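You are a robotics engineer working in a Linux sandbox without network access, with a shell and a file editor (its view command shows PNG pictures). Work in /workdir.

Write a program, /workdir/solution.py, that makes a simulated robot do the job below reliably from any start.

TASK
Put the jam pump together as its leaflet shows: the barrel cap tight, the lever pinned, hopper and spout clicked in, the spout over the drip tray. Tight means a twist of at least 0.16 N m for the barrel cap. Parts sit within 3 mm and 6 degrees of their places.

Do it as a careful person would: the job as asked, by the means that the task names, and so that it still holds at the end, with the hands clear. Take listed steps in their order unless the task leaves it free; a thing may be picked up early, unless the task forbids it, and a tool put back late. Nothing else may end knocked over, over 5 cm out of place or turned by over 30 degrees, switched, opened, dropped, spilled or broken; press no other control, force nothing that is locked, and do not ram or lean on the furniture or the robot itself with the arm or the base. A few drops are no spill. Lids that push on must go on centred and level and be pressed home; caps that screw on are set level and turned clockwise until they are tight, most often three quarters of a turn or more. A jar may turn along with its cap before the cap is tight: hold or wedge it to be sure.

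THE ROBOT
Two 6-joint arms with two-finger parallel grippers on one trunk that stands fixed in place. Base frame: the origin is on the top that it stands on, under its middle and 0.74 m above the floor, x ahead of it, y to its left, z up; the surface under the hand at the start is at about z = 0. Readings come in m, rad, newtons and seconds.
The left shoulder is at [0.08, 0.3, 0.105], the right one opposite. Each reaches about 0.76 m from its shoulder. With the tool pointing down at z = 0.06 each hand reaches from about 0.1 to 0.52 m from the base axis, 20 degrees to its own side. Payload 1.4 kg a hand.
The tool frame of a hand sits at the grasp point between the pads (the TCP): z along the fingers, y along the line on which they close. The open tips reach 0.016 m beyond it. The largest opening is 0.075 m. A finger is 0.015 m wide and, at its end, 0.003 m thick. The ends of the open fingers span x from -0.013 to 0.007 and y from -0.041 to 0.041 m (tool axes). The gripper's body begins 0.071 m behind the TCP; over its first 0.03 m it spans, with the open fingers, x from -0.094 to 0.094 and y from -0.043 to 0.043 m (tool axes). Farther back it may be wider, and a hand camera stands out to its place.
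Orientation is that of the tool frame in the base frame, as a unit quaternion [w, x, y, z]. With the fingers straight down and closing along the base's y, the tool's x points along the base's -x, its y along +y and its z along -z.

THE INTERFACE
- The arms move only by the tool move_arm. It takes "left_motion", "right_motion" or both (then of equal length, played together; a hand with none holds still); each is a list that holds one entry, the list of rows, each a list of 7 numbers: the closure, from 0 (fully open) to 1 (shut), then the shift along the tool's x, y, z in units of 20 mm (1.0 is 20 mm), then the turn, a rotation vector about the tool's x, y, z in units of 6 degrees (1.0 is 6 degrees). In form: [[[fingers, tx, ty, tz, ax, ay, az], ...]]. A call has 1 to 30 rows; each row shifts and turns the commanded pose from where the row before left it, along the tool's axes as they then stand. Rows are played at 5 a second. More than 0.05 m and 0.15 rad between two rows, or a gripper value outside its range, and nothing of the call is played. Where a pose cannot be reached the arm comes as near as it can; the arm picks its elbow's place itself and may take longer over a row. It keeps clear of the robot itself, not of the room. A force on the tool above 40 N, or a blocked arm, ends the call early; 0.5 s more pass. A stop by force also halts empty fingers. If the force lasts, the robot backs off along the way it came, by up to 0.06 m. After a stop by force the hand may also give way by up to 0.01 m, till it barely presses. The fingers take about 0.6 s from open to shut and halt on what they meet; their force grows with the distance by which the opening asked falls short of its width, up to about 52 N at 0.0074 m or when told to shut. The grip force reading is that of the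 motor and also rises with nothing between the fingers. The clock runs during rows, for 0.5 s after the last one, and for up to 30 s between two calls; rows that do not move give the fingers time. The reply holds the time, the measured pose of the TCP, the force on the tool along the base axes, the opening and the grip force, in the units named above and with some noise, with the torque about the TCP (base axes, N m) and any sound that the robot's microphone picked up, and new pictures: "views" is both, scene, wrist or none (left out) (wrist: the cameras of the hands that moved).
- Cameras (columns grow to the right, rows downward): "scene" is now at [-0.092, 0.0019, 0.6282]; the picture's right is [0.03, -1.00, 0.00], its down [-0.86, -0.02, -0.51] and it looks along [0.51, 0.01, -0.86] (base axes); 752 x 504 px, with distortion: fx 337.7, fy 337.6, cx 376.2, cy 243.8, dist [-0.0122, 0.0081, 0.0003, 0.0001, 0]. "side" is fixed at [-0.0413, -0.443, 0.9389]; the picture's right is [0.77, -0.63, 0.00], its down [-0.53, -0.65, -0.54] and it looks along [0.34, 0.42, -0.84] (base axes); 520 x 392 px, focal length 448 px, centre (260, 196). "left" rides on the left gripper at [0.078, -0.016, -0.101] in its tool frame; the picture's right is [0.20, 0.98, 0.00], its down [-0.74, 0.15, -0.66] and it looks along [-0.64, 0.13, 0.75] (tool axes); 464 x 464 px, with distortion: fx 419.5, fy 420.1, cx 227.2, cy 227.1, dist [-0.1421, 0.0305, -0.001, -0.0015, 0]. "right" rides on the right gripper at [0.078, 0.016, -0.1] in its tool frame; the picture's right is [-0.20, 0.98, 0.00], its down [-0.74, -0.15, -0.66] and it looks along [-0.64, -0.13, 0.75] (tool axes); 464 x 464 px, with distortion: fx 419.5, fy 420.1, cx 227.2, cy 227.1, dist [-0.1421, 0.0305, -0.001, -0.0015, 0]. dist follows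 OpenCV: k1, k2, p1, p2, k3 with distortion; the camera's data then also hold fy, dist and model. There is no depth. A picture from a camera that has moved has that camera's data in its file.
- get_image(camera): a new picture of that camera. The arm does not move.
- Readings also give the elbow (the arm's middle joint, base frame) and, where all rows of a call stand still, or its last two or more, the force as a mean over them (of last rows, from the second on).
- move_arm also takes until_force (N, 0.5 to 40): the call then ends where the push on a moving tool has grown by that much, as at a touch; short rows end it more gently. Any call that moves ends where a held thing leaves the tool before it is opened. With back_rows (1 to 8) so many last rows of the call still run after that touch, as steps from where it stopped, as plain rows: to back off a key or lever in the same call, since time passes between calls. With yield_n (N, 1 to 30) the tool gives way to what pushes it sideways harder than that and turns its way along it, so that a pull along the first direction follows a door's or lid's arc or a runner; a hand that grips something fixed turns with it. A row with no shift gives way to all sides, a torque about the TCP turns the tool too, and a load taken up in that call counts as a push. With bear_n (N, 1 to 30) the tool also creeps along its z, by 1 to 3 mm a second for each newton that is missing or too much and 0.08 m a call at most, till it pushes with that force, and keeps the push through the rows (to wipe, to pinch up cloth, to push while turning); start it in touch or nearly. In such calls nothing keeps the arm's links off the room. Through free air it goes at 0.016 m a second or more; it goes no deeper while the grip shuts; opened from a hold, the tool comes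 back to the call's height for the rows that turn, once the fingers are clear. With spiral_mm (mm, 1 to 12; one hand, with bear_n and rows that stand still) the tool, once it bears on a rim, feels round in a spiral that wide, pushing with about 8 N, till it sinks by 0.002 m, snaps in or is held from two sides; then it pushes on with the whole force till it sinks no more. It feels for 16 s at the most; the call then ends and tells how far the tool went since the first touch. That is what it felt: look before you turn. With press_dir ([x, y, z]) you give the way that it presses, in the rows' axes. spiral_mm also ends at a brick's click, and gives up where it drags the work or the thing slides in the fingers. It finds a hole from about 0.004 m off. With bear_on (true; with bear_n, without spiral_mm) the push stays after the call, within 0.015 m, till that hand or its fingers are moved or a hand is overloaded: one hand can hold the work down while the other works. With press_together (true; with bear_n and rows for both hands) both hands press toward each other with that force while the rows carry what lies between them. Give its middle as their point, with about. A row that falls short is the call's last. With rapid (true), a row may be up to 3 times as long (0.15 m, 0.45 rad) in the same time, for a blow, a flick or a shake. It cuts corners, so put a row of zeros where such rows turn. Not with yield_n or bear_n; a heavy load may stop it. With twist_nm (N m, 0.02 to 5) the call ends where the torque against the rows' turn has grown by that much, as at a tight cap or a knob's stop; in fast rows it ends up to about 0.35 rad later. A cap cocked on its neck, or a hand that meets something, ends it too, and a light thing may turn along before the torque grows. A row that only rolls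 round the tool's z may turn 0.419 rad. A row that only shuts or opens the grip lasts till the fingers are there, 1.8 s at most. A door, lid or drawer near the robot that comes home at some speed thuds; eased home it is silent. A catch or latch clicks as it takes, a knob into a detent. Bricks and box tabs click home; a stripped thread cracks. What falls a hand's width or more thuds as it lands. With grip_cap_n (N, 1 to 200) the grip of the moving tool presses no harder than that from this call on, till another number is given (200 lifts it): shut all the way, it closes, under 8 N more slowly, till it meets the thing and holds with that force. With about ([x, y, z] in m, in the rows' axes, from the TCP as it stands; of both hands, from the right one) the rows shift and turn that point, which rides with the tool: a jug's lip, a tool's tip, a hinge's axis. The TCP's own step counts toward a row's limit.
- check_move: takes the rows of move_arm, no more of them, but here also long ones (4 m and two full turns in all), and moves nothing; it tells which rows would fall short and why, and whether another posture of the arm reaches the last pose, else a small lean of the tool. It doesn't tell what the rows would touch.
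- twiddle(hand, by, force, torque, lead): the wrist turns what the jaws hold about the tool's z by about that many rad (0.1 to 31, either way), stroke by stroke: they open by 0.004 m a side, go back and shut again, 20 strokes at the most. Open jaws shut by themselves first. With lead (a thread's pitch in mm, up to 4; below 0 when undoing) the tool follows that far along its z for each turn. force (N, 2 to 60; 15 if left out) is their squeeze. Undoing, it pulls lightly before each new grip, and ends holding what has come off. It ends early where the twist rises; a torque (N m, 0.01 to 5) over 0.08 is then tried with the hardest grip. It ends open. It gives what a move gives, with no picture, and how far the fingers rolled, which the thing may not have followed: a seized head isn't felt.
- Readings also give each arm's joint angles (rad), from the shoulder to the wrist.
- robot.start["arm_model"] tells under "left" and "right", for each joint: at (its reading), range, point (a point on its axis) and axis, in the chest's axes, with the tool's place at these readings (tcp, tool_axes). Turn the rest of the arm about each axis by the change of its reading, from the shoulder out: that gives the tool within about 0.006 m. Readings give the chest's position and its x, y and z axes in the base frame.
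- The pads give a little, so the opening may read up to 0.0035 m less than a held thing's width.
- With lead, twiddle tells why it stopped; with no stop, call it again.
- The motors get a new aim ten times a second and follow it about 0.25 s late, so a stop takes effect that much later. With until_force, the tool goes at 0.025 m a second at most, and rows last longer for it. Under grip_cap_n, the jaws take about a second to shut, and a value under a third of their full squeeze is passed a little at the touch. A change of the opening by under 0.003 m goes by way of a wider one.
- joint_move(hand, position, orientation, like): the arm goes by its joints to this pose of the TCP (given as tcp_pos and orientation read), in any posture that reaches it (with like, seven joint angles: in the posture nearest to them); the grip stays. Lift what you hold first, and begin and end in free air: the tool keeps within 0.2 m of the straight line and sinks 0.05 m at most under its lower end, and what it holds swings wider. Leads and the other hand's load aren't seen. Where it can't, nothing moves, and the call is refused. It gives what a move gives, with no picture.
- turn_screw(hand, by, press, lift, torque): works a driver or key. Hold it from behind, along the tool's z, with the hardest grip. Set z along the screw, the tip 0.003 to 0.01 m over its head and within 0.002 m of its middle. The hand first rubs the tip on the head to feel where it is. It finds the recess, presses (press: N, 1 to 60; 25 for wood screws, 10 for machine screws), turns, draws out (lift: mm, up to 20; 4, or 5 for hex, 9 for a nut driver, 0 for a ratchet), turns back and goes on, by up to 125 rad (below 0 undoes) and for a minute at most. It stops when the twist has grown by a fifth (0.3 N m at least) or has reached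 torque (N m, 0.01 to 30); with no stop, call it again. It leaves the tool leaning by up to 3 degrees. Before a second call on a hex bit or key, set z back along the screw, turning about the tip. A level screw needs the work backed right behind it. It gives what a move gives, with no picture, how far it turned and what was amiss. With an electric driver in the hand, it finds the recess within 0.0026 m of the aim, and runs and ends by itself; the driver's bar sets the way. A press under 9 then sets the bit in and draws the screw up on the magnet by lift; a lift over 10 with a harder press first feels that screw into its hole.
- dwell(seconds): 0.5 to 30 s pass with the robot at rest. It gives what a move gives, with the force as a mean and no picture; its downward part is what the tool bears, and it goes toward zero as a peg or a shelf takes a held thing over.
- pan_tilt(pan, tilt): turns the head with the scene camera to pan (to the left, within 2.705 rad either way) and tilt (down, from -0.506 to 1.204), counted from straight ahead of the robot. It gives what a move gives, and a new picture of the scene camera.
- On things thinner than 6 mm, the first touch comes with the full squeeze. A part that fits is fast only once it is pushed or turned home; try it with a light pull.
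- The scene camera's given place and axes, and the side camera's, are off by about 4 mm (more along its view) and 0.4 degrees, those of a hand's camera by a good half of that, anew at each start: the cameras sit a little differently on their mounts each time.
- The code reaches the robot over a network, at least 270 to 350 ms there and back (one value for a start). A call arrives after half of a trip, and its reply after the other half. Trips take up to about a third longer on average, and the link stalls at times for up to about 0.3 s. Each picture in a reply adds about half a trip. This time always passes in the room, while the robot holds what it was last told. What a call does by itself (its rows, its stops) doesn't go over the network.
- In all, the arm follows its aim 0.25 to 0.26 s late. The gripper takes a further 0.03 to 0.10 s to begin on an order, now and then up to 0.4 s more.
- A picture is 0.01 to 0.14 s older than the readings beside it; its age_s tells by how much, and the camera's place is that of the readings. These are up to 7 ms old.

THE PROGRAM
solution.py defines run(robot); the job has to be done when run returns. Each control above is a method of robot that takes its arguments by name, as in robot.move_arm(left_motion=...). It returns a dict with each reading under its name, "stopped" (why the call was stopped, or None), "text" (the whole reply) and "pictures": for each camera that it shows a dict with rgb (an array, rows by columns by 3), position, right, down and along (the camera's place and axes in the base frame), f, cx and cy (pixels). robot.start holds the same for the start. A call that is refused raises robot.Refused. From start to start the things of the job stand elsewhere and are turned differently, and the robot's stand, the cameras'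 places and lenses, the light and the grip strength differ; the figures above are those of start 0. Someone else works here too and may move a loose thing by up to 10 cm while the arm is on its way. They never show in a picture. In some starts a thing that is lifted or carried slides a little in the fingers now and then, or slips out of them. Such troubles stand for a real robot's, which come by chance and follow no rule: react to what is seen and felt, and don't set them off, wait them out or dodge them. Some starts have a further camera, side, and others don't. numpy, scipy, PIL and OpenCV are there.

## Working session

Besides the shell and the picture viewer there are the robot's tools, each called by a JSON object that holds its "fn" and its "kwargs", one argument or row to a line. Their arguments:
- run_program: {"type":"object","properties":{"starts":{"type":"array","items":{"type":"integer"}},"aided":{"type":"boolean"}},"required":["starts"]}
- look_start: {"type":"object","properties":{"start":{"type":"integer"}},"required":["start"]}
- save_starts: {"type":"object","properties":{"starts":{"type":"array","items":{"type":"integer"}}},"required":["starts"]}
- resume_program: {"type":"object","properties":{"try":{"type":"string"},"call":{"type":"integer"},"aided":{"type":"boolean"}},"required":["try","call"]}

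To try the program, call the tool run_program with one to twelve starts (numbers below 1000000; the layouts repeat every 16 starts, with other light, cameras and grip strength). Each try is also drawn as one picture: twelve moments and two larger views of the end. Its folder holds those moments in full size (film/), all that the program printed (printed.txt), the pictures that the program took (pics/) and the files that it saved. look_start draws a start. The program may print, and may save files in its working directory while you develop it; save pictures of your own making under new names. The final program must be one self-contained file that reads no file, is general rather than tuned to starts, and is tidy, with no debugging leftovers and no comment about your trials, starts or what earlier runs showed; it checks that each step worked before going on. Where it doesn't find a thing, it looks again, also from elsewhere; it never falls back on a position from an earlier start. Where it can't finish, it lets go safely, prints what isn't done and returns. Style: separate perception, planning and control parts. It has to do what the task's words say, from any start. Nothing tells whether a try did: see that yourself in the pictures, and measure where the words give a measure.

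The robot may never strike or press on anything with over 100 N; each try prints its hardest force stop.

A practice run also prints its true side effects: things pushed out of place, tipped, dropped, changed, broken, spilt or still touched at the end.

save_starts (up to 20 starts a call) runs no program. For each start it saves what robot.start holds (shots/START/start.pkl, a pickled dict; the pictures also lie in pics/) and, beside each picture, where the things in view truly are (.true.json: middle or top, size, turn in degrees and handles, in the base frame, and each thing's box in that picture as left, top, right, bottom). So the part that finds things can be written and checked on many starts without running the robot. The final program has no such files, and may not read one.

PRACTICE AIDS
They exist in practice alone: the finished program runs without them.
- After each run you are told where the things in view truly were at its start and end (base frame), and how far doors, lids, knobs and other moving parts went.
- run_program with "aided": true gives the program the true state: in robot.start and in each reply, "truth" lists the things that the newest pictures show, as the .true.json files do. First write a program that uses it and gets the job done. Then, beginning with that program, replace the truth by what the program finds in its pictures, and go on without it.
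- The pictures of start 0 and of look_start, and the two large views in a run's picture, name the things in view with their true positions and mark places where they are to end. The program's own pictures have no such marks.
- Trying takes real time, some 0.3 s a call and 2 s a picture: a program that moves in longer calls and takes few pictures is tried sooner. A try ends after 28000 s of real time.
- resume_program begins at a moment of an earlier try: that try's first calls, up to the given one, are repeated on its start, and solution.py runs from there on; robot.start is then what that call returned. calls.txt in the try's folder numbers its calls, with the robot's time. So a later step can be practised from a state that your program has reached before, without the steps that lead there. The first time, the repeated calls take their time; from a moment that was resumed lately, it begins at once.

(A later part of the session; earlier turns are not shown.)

```bash
cd /workdir; for r in runs/014_*; do echo == $r; grep -E 'STEP|MOVE|inserted|TEXT|Trouble|Error|now' $r/log.txt | cut -c1-150 | sed 's/{.name.*//' ; done
```

```text
== runs/014_start0
  32 STEP tray
  32   MOVE tray 1.10 right ('10/30', array([25.6,  6.6, 22.4])) False
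  65    inserted tray short -0.3 [0.011, 0.028]
  68    now [0.7 0.7 0. ] [  1.    0.2 179.9] 
  68 STEP ball
  68   MOVE ball 0.64 left ('-62/20', array([-4.2,  0. , 19.6])) False
  88    inserted ball short 0.0 [0.079, 0.102]
  91    now [-0.4 -0.3 -3.4] [  0.2   0.4 -29.7] 
  91 STEP cage
  91   MOVE cage 1.19 left ('-55/25', array([-4.4,  0. , 33.5])) False
 129    inserted cage short -0.4 [0.078, 0.108]
 132    now [-0.9  0.4  0.7] [  0.2  -2.4 -30.1] 
 132 STEP piston
 132   MOVE piston 1.59 right ('67/35', array([-4.3,  0. , 76.1])) False
 172    inserted piston short -0.1 [0.06, 0.14]
 175    now [-0.2  0.9 -0.1] [ 0.3 -0.3 29.9] 
 175 STEP cap
 175   MOVE cap 1.52 right ('-31/30', array([-6. ,  0. , 20.4])) False
 212    inserted cap short -0.3 [0.105, 0.123]
    raise Trouble(f"the {self.hand} arm does not reach")
<run_path>.Trouble: the right arm does not reach
 345 STEP lever
 345   MOVE lever 1.36 right ('10/5', array([-54.2,  -0. ,  19.5])) (array([109.3,  35.1]), 150)
 348    TEXT stopped in row 12 (right hand): the held thing left the tool; the commanded pose is now the measured one
    raise Trouble(f"the {self.hand} arm was stopped: {stop}")
<run_path>.Trouble: the right arm was stopped: stopped in row 12 (right hand): the held thing left the tool; the commanded pose is now the measured on
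 348 STEP pin
 348   MOVE pin 0.90 right ('96/40', array([ -0. , -21.2,  19.3])) False
 388    inserted pin short -0.5 [0.136, 0.162]
 391    now [ 3.  -0.5  0. ] [  1.4 -19.8  -0.2] 
 391 STEP spout
 391   MOVE spout 0.42 right ('61/45/9', array([-5.1, -1.4, 35.3])) False
 404    TEXT stopped in row 9 (right hand): the held thing left the tool; the commanded pose is now the measured one
    raise Trouble(f"the {self.hand} arm was stopped: {stop}")
<run_path>.Trouble: the right arm was stopped: stopped in row 9 (right hand): the held thing left the tool; the commanded pose is now the measured one
 409 STEP hopper
 409   MOVE hopper 1.58 left ('-6/35', array([ -5. ,  45. , 103.1])) False
 442    TEXT heard: snap
 455    inserted hopper short 0.9 [0.078, 0.182]
    H.fit(m.hand,st); log('   now',p6(inv(st.goal)@b.local(st.name)),rec.truth.get(st.name))
    raise Trouble(f"the {step.name} does not go home")
<run_path>.Trouble: the hopper does not go home
 457 STEP lid
 457   MOVE lid 1.56 left ('11/40', array([-4.8,  0. , 33.8])) False
 492    inserted lid short 1.7 [0.175, 0.209]
 495    now [0.  0.1 1.4] [ -0.1  -0.  -29.9] 
== runs/014_start1
  30 STEP tray
  30   MOVE tray 1.11 right ('101/30', array([25.6,  6.6, 22.4])) False
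  61    inserted tray short -0.5 [0.011, 0.028]
  64    now [ 1.1  0.4 -0.3] [  0.3   0.2 179.8] 
  64 STEP ball
  64   MOVE ball 0.77 left ('-120/35', array([-4.2,  0. , 19.6])) False
  86    inserted ball short 0.0 [0.081, 0.106]
  89    now [-1.3  0.9 -1. ] [  4.1   9.6 -45.1] 
  89 STEP cage
  89   MOVE cage 1.44 left ('74/30', array([-5.4,  0. , 33.4])) False
 122    inserted cage short -1.1 [0.078, 0.108]
 125    now [-0.6  0.7  0.3] [ -0.6  -2.  -44.8] 
 125 STEP piston
 125   MOVE piston 1.58 left ('-68/35', array([-4.3,  0. , 76.1])) False
 165    inserted piston short 0.6 [0.06, 0.14]
 168    now [0.2 0.8 0.2] [  0.4   0.4 -60.1] 
 168 STEP cap
 168   MOVE cap 1.60 right ('16/25', array([-4.9,  0. , 20.5])) False
 206    inserted cap short -0.4 [0.105, 0.123]
    raise Trouble(f"the {self.hand} arm does not reach")
<run_path>.Trouble: the right arm does not reach
 319 STEP lever
 319   MOVE lever 1.33 right ('-32/0', array([-55.,   0.,  19.])) (array([ 89.3, -24.9]), 150)
 322    TEXT stopped in row 12 (right hand): the held thing left the tool; the commanded pose is now the measured one
    raise Trouble(f"the {self.hand} arm was stopped: {stop}")
<run_path>.Trouble: the right arm was stopped: stopped in row 12 (right hand): the held thing left the tool; the commanded pose is now the measured on
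 322 STEP pin
 322   MOVE pin 0.87 right ('80/40', array([ -0. , -21.2,  19.3])) False
 371    inserted pin short 0.5 [0.137, 0.16]
 374    now [ 1.3 -2.2 -0.2] [ 1.6 -9.6 -0.6] 
 374 STEP spout
 374   MOVE spout 0.97 left ('74/10', array([-1. ,  0.3, 36. ])) False
 402    TEXT heard: snap
 415    inserted spout short -1.3 [0.062, 0.103]
    H.fit(m.hand,st); log('   now',p6(inv(st.goal)@b.local(st.name)),rec.truth.get(st.name))
    raise Trouble(f"the {step.name} does not go home")
<run_path>.Trouble: the spout does not go home
 417 STEP hopper
 417   MOVE hopper 1.60 left ('-21/30', array([  4.2,  45. , 103.4])) False
 446    TEXT heard: snap
 457    inserted hopper short 1.3 [0.078, 0.182]
    H.fit(m.hand,st); log('   now',p6(inv(st.goal)@b.local(st.name)),rec.truth.get(st.name))
    raise Trouble(f"the {step.name} does not go home")
<run_path>.Trouble: the hopper does not go home
 459 STEP lid
 459   MOVE lid 1.58 left ('8/35', array([-4.3,  0. , 34.1])) False
 497    inserted lid short 1.4 [0.175, 0.208]
 500    now [-0.4  0.6  1.7] [ -0.2  -0.1 -44.8] 
== runs/014_start10
  31 STEP tray
  31   MOVE tray 1.11 left ('-125/25', array([25.6, -5.3, 22.5])) False
  57    inserted tray short -0.0 [0.011, 0.028]
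  60    now [ 0.7  0.8 -0.1] [  1.1   0.  180. ] 
  60 STEP ball
  60   MOVE ball 0.69 left ('98/-20', array([-4.2,  0. , 19.6])) False
  85    inserted ball short 0.0 [0.081, 0.106]
  88    now [-3.8  0.1 -3. ] [  2.5   3.8 -45. ] 
  88 STEP cage
  88   MOVE cage 1.14 left ('58/-10', array([ 1.6,  0. , 33. ])) (array([150.,   0.]), 0)
 114   MOVE cage 1.46 right ('75/35', array([-6.4,  0. , 33.1])) False
    raise Trouble(f"the {move.name} is not where it was")
<run_path>.Trouble: the cage is not where it was
 118 STEP piston
 118   MOVE piston 1.59 right ('20/30', array([-3.7,  0. , 76.4])) False
 166    inserted piston short 0.5 [0.06, 0.141]
 169    now [-0.5  0.4  0.5] [ 0.1 -0.1 30.1] 
 169 STEP cap
 169   MOVE cap 1.60 right ('50/25', array([-4.9,  0. , 20.5])) False
 207    inserted cap short -0.4 [0.105, 0.123]
 325    now [ 0.1  0.  -6.3] [ -0.3   0.5 105.6] 
 325 STEP lever
 325   MOVE lever 1.21 right ('-76/15', array([-52.2,  -0. ,  20.3])) (array([ 250.7, -155.1]), -30)
 357   MOVE lever 1.21 right ('-30/35', array([-62.1,   0. ,  20.1])) False
 399    inserted lever short 1.3 [0.14, 0.158]
 408    now [-0.1  0.2  0.7] [0.7 0.6 0.4] 
 408 STEP pin
 408   MOVE pin 0.90 right ('95/40', array([ -0. , -21.2,  19.3])) False
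 445    inserted pin short -0.9 [0.138, 0.161]
 448    now [ 0.2  2.3 -2.1] [-0.6 -7.5  1.1] 
 448 STEP spout
 448   MOVE spout 1.16 left ('-116/25', array([-2.9,  0.8, 36.5])) False
 472    TEXT heard: snap
 484    TEXT heard: pop
 486    inserted spout short -1.5 [0.062, 0.103]
    H.fit(m.hand,st); log('   now',p6(inv(st.goal)@b.local(st.name)),rec.truth.get(st.name))
    raise Trouble(f"the {step.name} does not go home")
<run_path>.Trouble: the spout does not go home
 488 STEP hopper
 488   MOVE hopper 1.59 left ('-28/35', array([  5. ,  45. , 103.1])) False
 499    TEXT stopped in row 1 (left hand): the held thing left the tool; the commanded pose is now the measured one
 522    inserted hopper short -9.4 [-0.028, 0.111]
    H.fit(m.hand,st); log('   now',p6(inv(st.goal)@b.local(st.name)),rec.truth.get(st.name))
    raise Trouble(f"the {step.name} does not go home")
<run_path>.Trouble: the hopper does not go home
 524 STEP lid
 524   MOVE lid 1.56 left ('9/40', array([-4.8,  0. , 33.8])) False
 561    inserted lid short -12.3 [0.161, 0.195]
 564    now [ -0.2  -0.9 -12.3] [ -0.    0.2 -45.1] 
== runs/014_start12
  30 STEP tray
  30   MOVE tray 1.10 right ('-13/30', array([25.6,  6.6, 22.4])) False
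  66    inserted tray short 1.6 [0.013, 0.03]
  69    now [-0.5 -0.1 -0.1] [  0.5   0.4 179.8] 
  69 STEP ball
  69   MOVE ball 0.65 left ('-2/-5', array([-4.2,  0. , 19.6])) False
  95    inserted ball short 0.0 [0.086, 0.107]
  98    now [ 1.9 -8.3  2.1] [-31.   31.2  85.9] 
  98 STEP cage
  98   MOVE cage 1.45 left ('-12/30', array([-5.4,  0. , 33.4])) False
 129    inserted cage short -0.7 [0.078, 0.108]
 132    now [-1.   0.5  0.5] [ -0.1  -2.6 -30.1] 
 132 STEP piston
 132   MOVE piston 1.58 right ('63/35', array([-4.3,  0. , 76.1])) False
 174    inserted piston short -0.2 [0.06, 0.14]
 177    now [ 0.5 -0.3 -0.5] [-0.5 -0.2 29.8] 
 177 STEP cap
 177   MOVE cap 1.59 right ('31/30', array([-6. ,  0. , 20.4])) False
 213    inserted cap short -0.2 [0.105, 0.123]
 317    now [ 0.   0.  -6.6] [ -0.4   0.3 102.8] 
 317 STEP lever
 317   MOVE lever 0.85 left ('-102/40', array([-63.2,   0. ,  19.8])) False
 350    inserted lever short 1.7 [0.139, 0.159]
 361    now [-2.   0.3  1.6] [-0.4 -0.6 -0.5] 
 361 STEP pin
 361   MOVE pin 0.91 right ('75/40', array([ -0. , -21.2,  19.3])) False
 401    inserted pin short -0.5 [0.137, 0.16]
 404    now [ 2.1 -1.2 -0. ] [  2.1 -10.5  -0.6] 
 404 STEP spout
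 404   MOVE spout 0.76 left ('3/-15', array([-1.6,  0.4, 36.3])) (array([373.3,  54.3]), -88)
    raise Trouble(f"the {move.name} is not where it was")
<run_path>.Trouble: the spout is not where it was
 408 STEP hopper
 408   MOVE hopper 1.58 left ('-25/35', array([  5. ,  45. , 103.1])) False
 447    TEXT heard: snap
 459    inserted hopper short 1.5 [0.078, 0.182]
    H.fit(m.hand,st); log('   now',p6(inv(st.goal)@b.local(st.name)),rec.truth.get(st.name))
    raise Trouble(f"the {step.name} does not go home")
<run_path>.Trouble: the hopper does not go home
 461 STEP lid
 461   MOVE lid 1.57 left ('16/40', array([-4.8,  0. , 33.8])) False
 493    inserted lid short 1.2 [0.175, 0.208]
 496    now [0.3 0.1 1.4] [ -0.1  -0.2 -29.9] 
```

```bash
cd /workdir; ls; ls runs | tail -20; wc -l src/*.py dev/*.py
```

```text
build.sh
dev
lib.py
pics
runs
shots
solution.py
src
start0
tmp
tools.py
002_start0
003_start0
004_start0
005_start0
006_start4
007_start4
008_start4
009_start2
010_start2
010_start4
011_start0
012_start0
013_start0
014_start0
014_start1
014_start10
014_start12
    12 src/00_header.py
   195 src/10_geometry.py
   168 src/20_shapes.py
   151 src/22_parts.py
    72 src/24_body.py
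   190 src/30_edges.py
   146 src/32_belief.py
   121 src/34_tracking.py
   168 src/40_room.py
    84 src/42_steps.py
   193 src/44_planner.py
   225 src/50_arms.py
   251 src/60_job.py
    20 dev/b2.py
    19 dev/b3.py
    36 dev/ba0.py
   129 dev/base0.py
    96 dev/bundle.py
    49 dev/exp_cap.py
    30 dev/exp_sag.py
    65 dev/fitbase.py
    49 dev/fitbase2.py
    51 dev/fitfinger.py
    76 dev/hooks.py
    19 dev/kin0.py
    42 dev/kin2.py
    38 dev/kincal.py
     4 dev/lay.py
    35 dev/main1.py
   102 dev/models.py
    18 dev/pics.py
    20 dev/rec.py
    25 dev/selfcol.py
    15 dev/show.py
    15 dev/t_ekf.py
    23 dev/t_plan.py
    18 dev/t_why.py
  2970 total
```

```bash
cd /workdir; cat src/50_arms.py
```

```text
# ======================================================================================
# Control, part 1: moving the soft arms
# ======================================================================================

ROW_SHIFT, ROW_TURN, MOST_ROWS = 0.02, 6 * DEG, 30
PLAY = np.array([0.17, 0.25, 0.35, 0.2, 0.2, 0.18]) * DEG


class Trouble(Exception):
    """A move did not go as planned; the step is begun again from a fresh look."""


def joints_of(reply, hand):
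    """The joint readings, made finer by the reading of the tool's pose."""
    q = np.delete(reply[hand + "_joint angles"], 2) - np.array([0, 0, 0, 0, math.pi / 2, 0])
    frames = link_frames(hand, q)
    axes = Rotation.from_quat(np.roll(reply[hand + "_orientation"], -1)).as_matrix()
    miss = np.r_[reply[hand + "_tcp_pos"] - frames[6, :3, 3], rotvec(axes @ frames[6, :3, :3].T)]
    jacobian = arm_jacobian(hand, frames, frames[6, :3, 3])
    weighted = jacobian.T * np.repeat([15.0, 1.4], 3) ** 2
    return q + np.linalg.solve(weighted @ jacobian + np.eye(6), weighted @ miss)


def eased(count):
    """Shares of a way that start and end gently."""
    share = np.arange(1, count + 1) / count
    return share - 0.7 * np.sin(2 * math.pi * share) / (2 * math.pi)


class Lag:
    """Learns by how much each joint stays behind its aim: a sag, and a play that depends on the direction."""

    def __init__(self):
        self.mean = np.c_[np.zeros(6), PLAY]
        self.covariance = np.array([np.diag([0.1 * DEG, 0.3 * play]) ** 2 for play in PLAY])

    def lead(self, direction):
        return self.mean[:, 0] + self.mean[:, 1] * direction

    def unload(self):
        self.mean[:, 0], self.covariance[:, 0, 1], self.covariance[:, 1, 0] = 0, 0, 0
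        self.covariance[:, 0, 0] = (0.08 * DEG) ** 2

    def unsettle(self, amount):
        self.covariance[:, 0, 0] += amount ** 2

    def learn(self, direction, behind):
        for joint in np.flatnonzero(direction):
            row = np.array([1.0, direction[joint]])
            cross = self.covariance[joint] @ row
            gain = cross / (row @ cross + (0.06 * DEG) ** 2)
            self.mean[joint] += gain * np.clip(behind[joint] - row @ self.mean[joint], -DEG, DEG)
            self.covariance[joint] -= np.outer(gain, cross)
        self.mean[:, 1] = np.clip(self.mean[:, 1], 0.2 * PLAY, 2.5 * PLAY)
        self.covariance += np.diag([0.03 * DEG, 0.01 * DEG]) ** 2


class Arm:
    """One arm: keeps track of the commanded pose and turns joint aims into rows."""

    def __init__(self, link, hand):
        self.link, self.belief, self.hand = link, link.belief, hand
        self.aim, self.closure, self.lag = self.q.copy(), 0.0, Lag()

    @property
    def q(self):
        return self.belief.joints[self.hand]

    @property
    def model(self):
        return self.belief.arm(self.hand)

    @property
    def tool(self):
        return self.belief.where(self.hand)

    @property
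    def width(self):
        return self.link.reply[self.hand + "_width"]

    @property
    def twist(self):
        """The torque with which the hand turns something clockwise, seen from above."""
        return self.link.reply[self.hand + "_ft_torque"][2]

    def _steps(self, aims):
        poses = forward(self.hand, np.array([self.aim, *aims]))
        return np.array([log6(inv(a) @ b) for a, b in zip(poses, poses[1:])])

    def play(self, aims, **options):
        """Plays one row for each aim; returns why it stopped early, or None."""
        for first in range(0, len(aims), MOST_ROWS):
            part = aims[first:first + MOST_ROWS]
            steps = self._steps(part) / np.repeat([ROW_SHIFT, ROW_TURN], 3)
            rows = [[self.closure, *map(float, step)] for step in steps]
            reply = self.link.call("move_arm", **{self.hand + "_motion": [rows]}, **options)
            self.aim = part[-1].copy()
            if reply["stopped"] or "out of reach" in reply["text"]:
                self.aim = self.q.copy()
                return reply["stopped"] or "out of reach"
        return None

    def move(self, aims):
        """Plays the aims, with further rows where they lie too far apart."""
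        steps, fine = self._steps(aims), []
        for a, b, step in zip([self.aim, *aims], aims, steps):
            count = 1 + int(max(np.linalg.norm(step[:3]) / 0.045, np.linalg.norm(step[3:]) / 0.135))
            fine += list(np.linspace(a, b, count + 1)[1:])
        stop = self.play(fine)
        if stop:
            raise Trouble(f"the {self.hand} arm was stopped: {stop}")

    def follow(self, waypoints):
        for goal in waypoints:
            steps = self._steps(np.linspace(self.aim, goal, 11)[1:])
            size = np.maximum(np.linalg.norm(steps[:, :3], axis=1) / 0.026, np.linalg.norm(steps[:, 3:], axis=1) / 0.08)
            start, end = self.aim, goal + self.lag.lead(0)
            self.move([start + share * (end - start) for share in eased(int(size.sum()) + 2)])
        self.lag.unsettle(0.08 * DEG)

    def _leads(self, goals):
        """Aims that take the joints through these readings in spite of their play, and each joint's last direction."""
        reached, lead, direction, aims = self.q, self.aim - self.q, np.zeros(6), []
        lead = np.clip(lead, self.lag.lead(-1), self.lag.lead(1))
        for goal in goals:
            moves = np.abs(goal - reached) > 0.045 * DEG
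            direction = np.where(moves, np.sign(goal - reached), direction)
            reached, lead = np.where(moves, goal, reached), np.where(moves, self.lag.lead(direction), lead)
            aims.append(reached + lead)
        return aims, direction

    def _joints(self, tools, load=0.0):
        q = self.model.joints(np.array(tools), load)
        if joint_margin(q).min() < 0.01:
            raise Trouble(f"the {self.hand} arm does not reach")
        return q

    def glide(self, tool, step=0.008):
        """Moves the tool along a straight line to a true pose, in free air."""
        distance, angle = gap(self.tool, tool)
        shares = eased(1 + int(max(distance / step, angle / 0.04)))
        aims, direction = self._leads(self._joints([blend(self.tool, tool, share) for share in shares]))
        before = self.q
        self.move(aims + aims[-1:])
        self.lag.learn(direction * (np.abs(self.q - before) < 6 * DEG), self.aim - self.q)

    def miss(self, tool, point, way):
        """How far a point of the tool frame is from where the pose puts it; along way that counts for little."""
        off = apply(self.tool, point) - apply(tool, point)
        return np.linalg.norm(off - 0.7 * (off @ way) * way)

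    def settle(self, tool, point=np.zeros(3), way=np.zeros(3), tolerance=0.5 * MM):
        for tries in range(5):
            if self.miss(tool, point, way) < tolerance * (1 + 0.2 * tries) and gap(self.tool, tool)[1] < 0.01:
                return
            self.glide(tool)

    def _load(self, q, point, force, torque=np.zeros(3)):
        """The joint torques that make the tool push at a point of its frame, and twist."""
        frames = self.model.frames(q)
        return arm_jacobian(self.hand, frames, apply(frames[6], point)).T @ np.r_[force, torque]

    def sweep(self, tools, point, force, **options):
        """Takes the tool through true poses, one a row, pushing all the while; returns why it stopped, or None."""
        goals = self._joints(tools)
        loads = np.array([self._load(q, point, force) for q in goals])
        aims, _ = self._leads(self._joints(tools, -loads))
        return self.play(list(aims + loads / STIFFNESS), **options)

    def bear(self, tool, point, force, torque=np.zeros(3)):
        """Aims at a pose while pushing with a force at a point of the tool frame; returns the pose that it gets to."""
        load = self._load(self.q, point, force, torque)
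        goal = self._joints([tool], -load)[0]
        direction = np.sign(goal - self.q) * (np.abs(goal - self.q) > 0.045 * DEG)
        aim = goal + self.lag.lead(direction) + load / STIFFNESS
        count = 1 + int(np.abs(aim - self.aim).max() / 0.03)
        self.move(list(np.linspace(self.aim, aim, count + 1)[1:]))
        return self.model.tool(self.q, -load)

    def relax(self):
        """Takes the strain out of the arm where it stands."""
        for _ in range(3):
            rest = self.q + self.lag.lead(0)
            if (np.abs(self.aim - rest) < 1.3 * PLAY).all():
                return
            self.move(list(np.linspace(self.aim, rest, 2 + int(np.abs(self.aim - rest).max() / 0.03))[1:]))

    def open(self, width):
        self.closure = float(np.clip(1 - width / FULL_OPENING, 0, 1))
        self.play([self.aim] * 2)
        self.lag.unload()

    def shut(self, force):
        self.closure = 1.0
        self.play([self.aim] * 4, grip_cap_n=float(force))
        self.lag.unsettle(0.3 * DEG)
        return self.width

    def look(self):
        """A picture from the hand's camera, taken at rest, with the fingers masked."""
        self.play([self.aim], views="wrist")
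        picture = Picture(self.link.reply["pictures"][self.hand], self.hand + " camera")
        picture.blocked = gripper_mask(picture, self.belief.local(picture.camera), self.width)
        return picture


class Link:
    """Passes calls on to the robot and hands the readings to the belief."""

    def __init__(self, robot, belief):
        self.robot, self.belief, self.clicks = robot, belief, 0
        self._take(robot.start)
        self.arms = {hand: Arm(self, hand) for hand in HANDS}

    def _take(self, reply):
        self.reply = reply
        self.clicks += "click" in reply["text"]
        for hand in HANDS:
            self.belief.read(hand, joints_of(reply, hand))

    def call(self, control, **arguments):
        self._take(getattr(self.robot, control)(**arguments))
        return self.reply
```

```bash
cd /workdir; cat src/60_job.py
```

```text
# ======================================================================================
# Control, part 2: taking, carrying and fitting parts
# ======================================================================================

FEELING_FORCE = 2.5
SEARCH = [(0.0, 0.0)] * 2 + [(radius * math.sin(2 * math.pi * k / count), radius * math.cos(2 * math.pi * k / count))
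                             for radius, order in ((0.002, (0, 3, 1, 4, 2, 5)), (0.0038, range(8)))
                             for count in [len(order)] for k in order]
THREAD_PITCH, RUNNING_GRIP, TIGHTENING_GRIP, TIGHTENING_TWIST = 0.0023, 12.0, 35.0, 0.45


def slide_spread(sits, slide, angle):
    """Covariance of a held part that may have slid and pivoted between the pads, from mm and degrees."""
    in_tool = adjoint(inv(sits))
    return in_tool @ spread(np.array([slide, 0.1 * slide + 0.1, slide]), np.array([0.4, 1, 0.3]) * angle) @ in_tool.T


def lying_spread(name, shift, angle):
    return on_table(shift, 0.01 if name in STEP and len(STEP[name].turns) > 2 else angle)


class Hands:
    """The moves that the job is made of, each guided and checked by the hand's camera."""

    def __init__(self, link, planner):
        self.link, self.arms, self.belief, self.planner = link, link.arms, link.belief, planner
        self.tracker = Tracker(self.belief)

    def held(self, hand):
        return next((name for name in self.belief.things() if self.belief.parents[name] == hand), None)

    def rater(self, hand, step):
        return GraspRater(self.planner.room(hand, other_parked=True), step)

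    def route(self, hand, goal):
        arm, name = self.arms[hand], self.held(hand)
        load = apply(self.belief.local(name), SHAPES[name].cloud) if name else None
        return PathFinder(self.planner.room(hand), arm.q, goal, arm.width, load).find()

    def travel(self, hand, goal):
        waypoints = self.route(hand, goal)
        if waypoints is None:
            raise Trouble(f"the {hand} arm finds no free way")
        self.arms[hand].follow(waypoints)

    def park(self, hand):
        if np.abs(self.arms[hand].q - PARKED).max() > 0.05:
            self.travel(hand, PARKED)

    def reach(self, hand, tool):
        self.park(OTHER[hand])
        goal = self.arms[hand].model.joints(tool)
        if joint_margin(goal[None])[0] < 0.02:
            raise Trouble(f"the {hand} arm does not reach")
        self.travel(hand, goal)

    def calibrate(self, hand, count=6):
        """Looks at the pump's base from the postures that tell most about the arm's errors."""
        arm, camera = self.arms[hand], hand + " camera"
        self.park(OTHER[hand])
        middle = apply(self.belief.where("base"), (0.02, 0, 0.06))
        views = self.planner.views(hand, middle, 0.2, 0.33, clearance=0.045)
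        views = list(views if len(views) > 20 else self.planner.views(hand, middle, 0.3, 0.55, clearance=0.045))[:80]
        scale = np.linalg.inv(spread(0.6, 0.2))
        for _ in range(min(count, len(views))):
            gains = [np.linalg.slogdet(np.eye(6) + scale @ self.belief.expect(camera, "base", {hand: q})[1])[1]
                     - 0.3 * np.abs(q - arm.q).max() for q in views]
            waypoints = self.route(hand, views.pop(int(np.argmax(gains))))
            if waypoints:
                arm.follow(waypoints)
                picture = arm.look()
                self.tracker.follow(picture, "base", least_points=80)
                self.tracker.follow_all(picture, ("base",))

    def take(self, move):
        """Grasps a part, lifts it and finds how it sits in the fingers."""
        arm, step, belief = self.arms[move.hand], STEP[move.name], self.belief
        arm.open(move.opening)
        self.reach(move.hand, shifted(move.tool(belief.where(move.name)), STANDOFF * EZ))
        belief.loosen(move.name, lying_spread(move.name, 3 if belief.parents[move.name] is None else 0.3, 3))
        for height in (0.02, 0.0):
            picture = arm.look()
            if not self.tracker.follow(picture, move.name) and height:
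                belief.forget(move.name)
                raise Trouble(f"the {move.name} is not where it was")
            self.tracker.follow_all(picture, (move.name,))
            arm.settle(shifted(move.tool(belief.where(move.name)), height * EZ), tolerance=0.8 * MM + 0.06 * height)
        offset = log6(inv(arm.tool) @ belief.where(move.name) @ move.turn @ move.grasp)
        width = arm.shut(step.squeeze)
        if not step.width - 0.0045 < width < step.width + 0.003:
            arm.open(move.opening)
            arm.glide(shifted(arm.tool, STANDOFF * EZ))
            raise Trouble(f"the fingers missed the {move.name}")
        sits = exp6(offset * (1, 0, 1, 0, 1, 0)) @ inv(move.grasp)
        belief.put(move.name, move.hand, sits, slide_spread(sits, 1.0, 2.0) + spread(0.3, 1.0))
        arm.glide(shifted(arm.tool, STANDOFF * EZ))
        self.look_at_load(move.hand)

    def look_at_load(self, hand):
        """Takes a picture and finds the held part in it, allowing for a slide in the fingers."""
        name, picture = self.held(hand), self.arms[hand].look()
        self.belief.loosen(name, slide_spread(self.belief.local(name), 0.2, 0.4))
        self.tracker.follow_held(picture, name, slide_spread(self.belief.local(name), 3, 8))
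        return picture

    def push(self, hand, goal, point, way, inside, most):
        """Feeds a point of the tool toward where goal puts it, till it is stuck; gently till it is inside."""
        arm, force, clicks = self.arms[hand], 0.0, self.link.clicks
        short = (apply(goal, point) - apply(arm.tool, point)) @ way
        for _ in range(60):
            stride = 0.008 if 0.012 < short < inside else 0.003
            reached = arm.bear(shifted(goal, (stride - short) * way), point, force * way)
            before, short = short, (apply(goal, point) - apply(reached, point)) @ way
            limit = most if short < inside else FEELING_FORCE
            if self.link.clicks > clicks or short < -0.008 or (before - short < 0.25 * stride and force >= limit):
                break
            if before - short < 0.25 * stride:
                force = min(limit, max(force + FEELING_FORCE, 1.4 * force))
        arm.relax()

    def let_go(self, hand, parent, away):
        """Opens the fingers and draws the hand back; the part now hangs on parent."""
        arm, name = self.arms[hand], self.held(hand)
        stays = inv(self.belief.where(parent)) @ self.belief.where(name)
        arm.open(STEP[name].loose)
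        self.belief.put(name, parent, stays, spread(1.5, 2))
        arm.glide(shifted(arm.tool, away))

    def lay_down(self, hand, rest):
        """Sets the held part on the table."""
        arm, name, belief = self.arms[hand], self.held(hand), self.belief
        rest = rest @ self.rater(hand, STEP[name]).picks(rest, STEP[name].loose, grasp=inv(belief.local(name)))[1][0]
        self.reach(hand, shifted(rest @ inv(belief.local(name)), STANDOFF * EZ))
        self.look_at_load(hand)
        goal = rest @ inv(belief.local(name))
        arm.settle(shifted(goal, 0.006 * EZ), tolerance=1.5 * MM)
        self.push(hand, goal, np.zeros(3), -EZ, 0.0, FEELING_FORCE)
        self.let_go(hand, None, STANDOFF * EZ)
        belief.put(name, None, flat_pose(*belief.where(name)[:2, 3], yaw_of(belief.where(name))), lying_spread(name, 3, 4))
        self.tracker.follow(arm.look(), name)

    def insert(self, hand, step):
        """Brings the held part to its place on the pump and feeds it in, feeling round for the opening if need be.

        Returns how far it stays short of its goal.
        """
        arm, belief = self.arms[hand], self.belief
        place = step.goal @ self.rater(hand, step).places(belief.where("base"), inv(belief.local(step.name)))[1][0]
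        across = np.array([EX, np.cross(step.way, EX)])

        def aim(offset=(0, 0)):
            base, sits = belief.where("base"), belief.local(step.name)
            return base @ shifted(place, offset @ across) @ inv(sits), apply(sits, step.tip), base[:3, :3] @ step.way

        goal, _, way = aim()
        self.reach(hand, shifted(goal, -(step.entry + 0.03) * way))
        clear = step.entry
        for tries, offset in enumerate(SEARCH):
            for _ in range(3 if tries < 2 else 1):
                picture = self.look_at_load(hand)
                self.tracker.follow(picture, "base")
                self.tracker.follow_all(picture, ("base", step.name))
                goal, point, way = aim(offset)
                miss = arm.miss(shifted(goal, -clear * way), point, way)
                arm.settle(shifted(goal, -clear * way), point, way)
                if miss < 0.8 * MM:
                    break
            if not step.push:
                arm.glide(goal)
                return 0.0
            self.push(hand, goal, point, way, step.inside, step.push)
            self.look_at_load(hand)
            goal, point, way = aim()
            short = (apply(goal, point) - apply(arm.tool, point)) @ way
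            if short < step.inside:
                return short
            clear = min(step.entry, short + 0.005)
            arm.glide(shifted(arm.tool, (short - clear) * way))
        raise Trouble(f"the {step.name} does not go in")

    def seat_lever(self, hand, step):
        """Lowers the lever into the fork a little short of its place, and slides it back against the stop."""
        arm, back = self.arms[hand], self.belief.where("base")[:3, 0]
        short = self.insert(hand, dataclasses.replace(step, goal=shifted(step.goal, -LEVER_SHORT * EX)))
        self.push(hand, shifted(arm.tool, LEVER_SHORT * back), self.belief.local(step.name)[:3, 3], back, 0.0, FEELING_FORCE)
        return short

    def screw_on(self, hand, step):
        """Turns the cap clockwise, stroke by stroke, till it is tight."""
        arm, belief, rater = self.arms[hand], self.belief, self.rater(hand, step)
        sits, base = belief.local(step.name), belief.where("base")
        point, height = sits[:3, 3], (inv(base) @ arm.tool @ sits)[2, 3]

        def arc(stride):
            """Tool poses round the cap's axis, from where the hand is to as far as it gets."""
            cap = base @ flat_pose(*step.goal[:2, 3], yaw_of(inv(base) @ arm.tool @ sits), height)
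            tools = np.array([cap @ turn(EZ, k * stride) @ inv(sits) for k in range(int(2.6 / abs(stride)))])
            return tools[:1 + np.argmin(np.r_[rater.rate(tools[1:, None], 0.064) > 0.2, False])]

        def regrip(force):
            arm.relax()
            arm.open(0.064)
            arm.sweep(arc(7 * DEG), point, np.zeros(3))
            arm.settle(arc(DEG)[0], tolerance=MM)
            if abs(arm.shut(force) - step.width) > 0.004:
                raise Trouble("the fingers lost the cap")

        def is_tight():
            """Twists harder and harder; the cap is tight if it bears that without turning on."""
            regrip(TIGHTENING_GRIP)
            for _ in range(14):
                before = arm.tool
                arm.bear(arc(DEG)[0], point, -2 * EZ, -TIGHTENING_TWIST * EZ)
                if gap(before, arm.tool)[1] < 0.3 * DEG and arm.twist > 0.7 * TIGHTENING_TWIST:
                    return True
            return False

        arm.lag.unload()
        for _ in range(14):
            tools = arc(-4 * DEG)
            for first in range(0, len(tools), 8):
                stop = arm.sweep(tools[first:first + 8], point, -3 * EZ, twist_nm=0.35)
                height -= THREAD_PITCH * len(tools[first:first + 8]) * 4 / 360
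                if stop or arm.twist > 0.22:
                    if is_tight():
                        return arm.relax()
                    break
            regrip(RUNNING_GRIP)
        raise Trouble("the cap does not get tight")

    def fit(self, hand, step):
        clicks = self.link.clicks
        short = self.seat_lever(hand, step) if step.name == "lever" else self.insert(hand, step)
        if short > 0.003 or (step.clicks and self.link.clicks == clicks):
            raise Trouble(f"the {step.name} does not go home")
        if step.name == "cap":
            self.screw_on(hand, step)
        self.let_go(hand, "base", -(step.entry + 0.02) * self.belief.where("base")[:3, :3] @ step.way)
        picture = self.arms[hand].look()
        self.tracker.follow(picture, "base")
        self.tracker.follow(picture, step.name)

    def put_aside(self, hand, rest):
        name = self.held(hand)
        if name == "spout":
            self.insert(hand, dataclasses.replace(STEP[name], goal=inv(self.belief.where("base")) @ rest, push=FEELING_FORCE))
            self.let_go(hand, "base", STANDOFF * EZ)
        else:
            self.lay_down(hand, rest)
```

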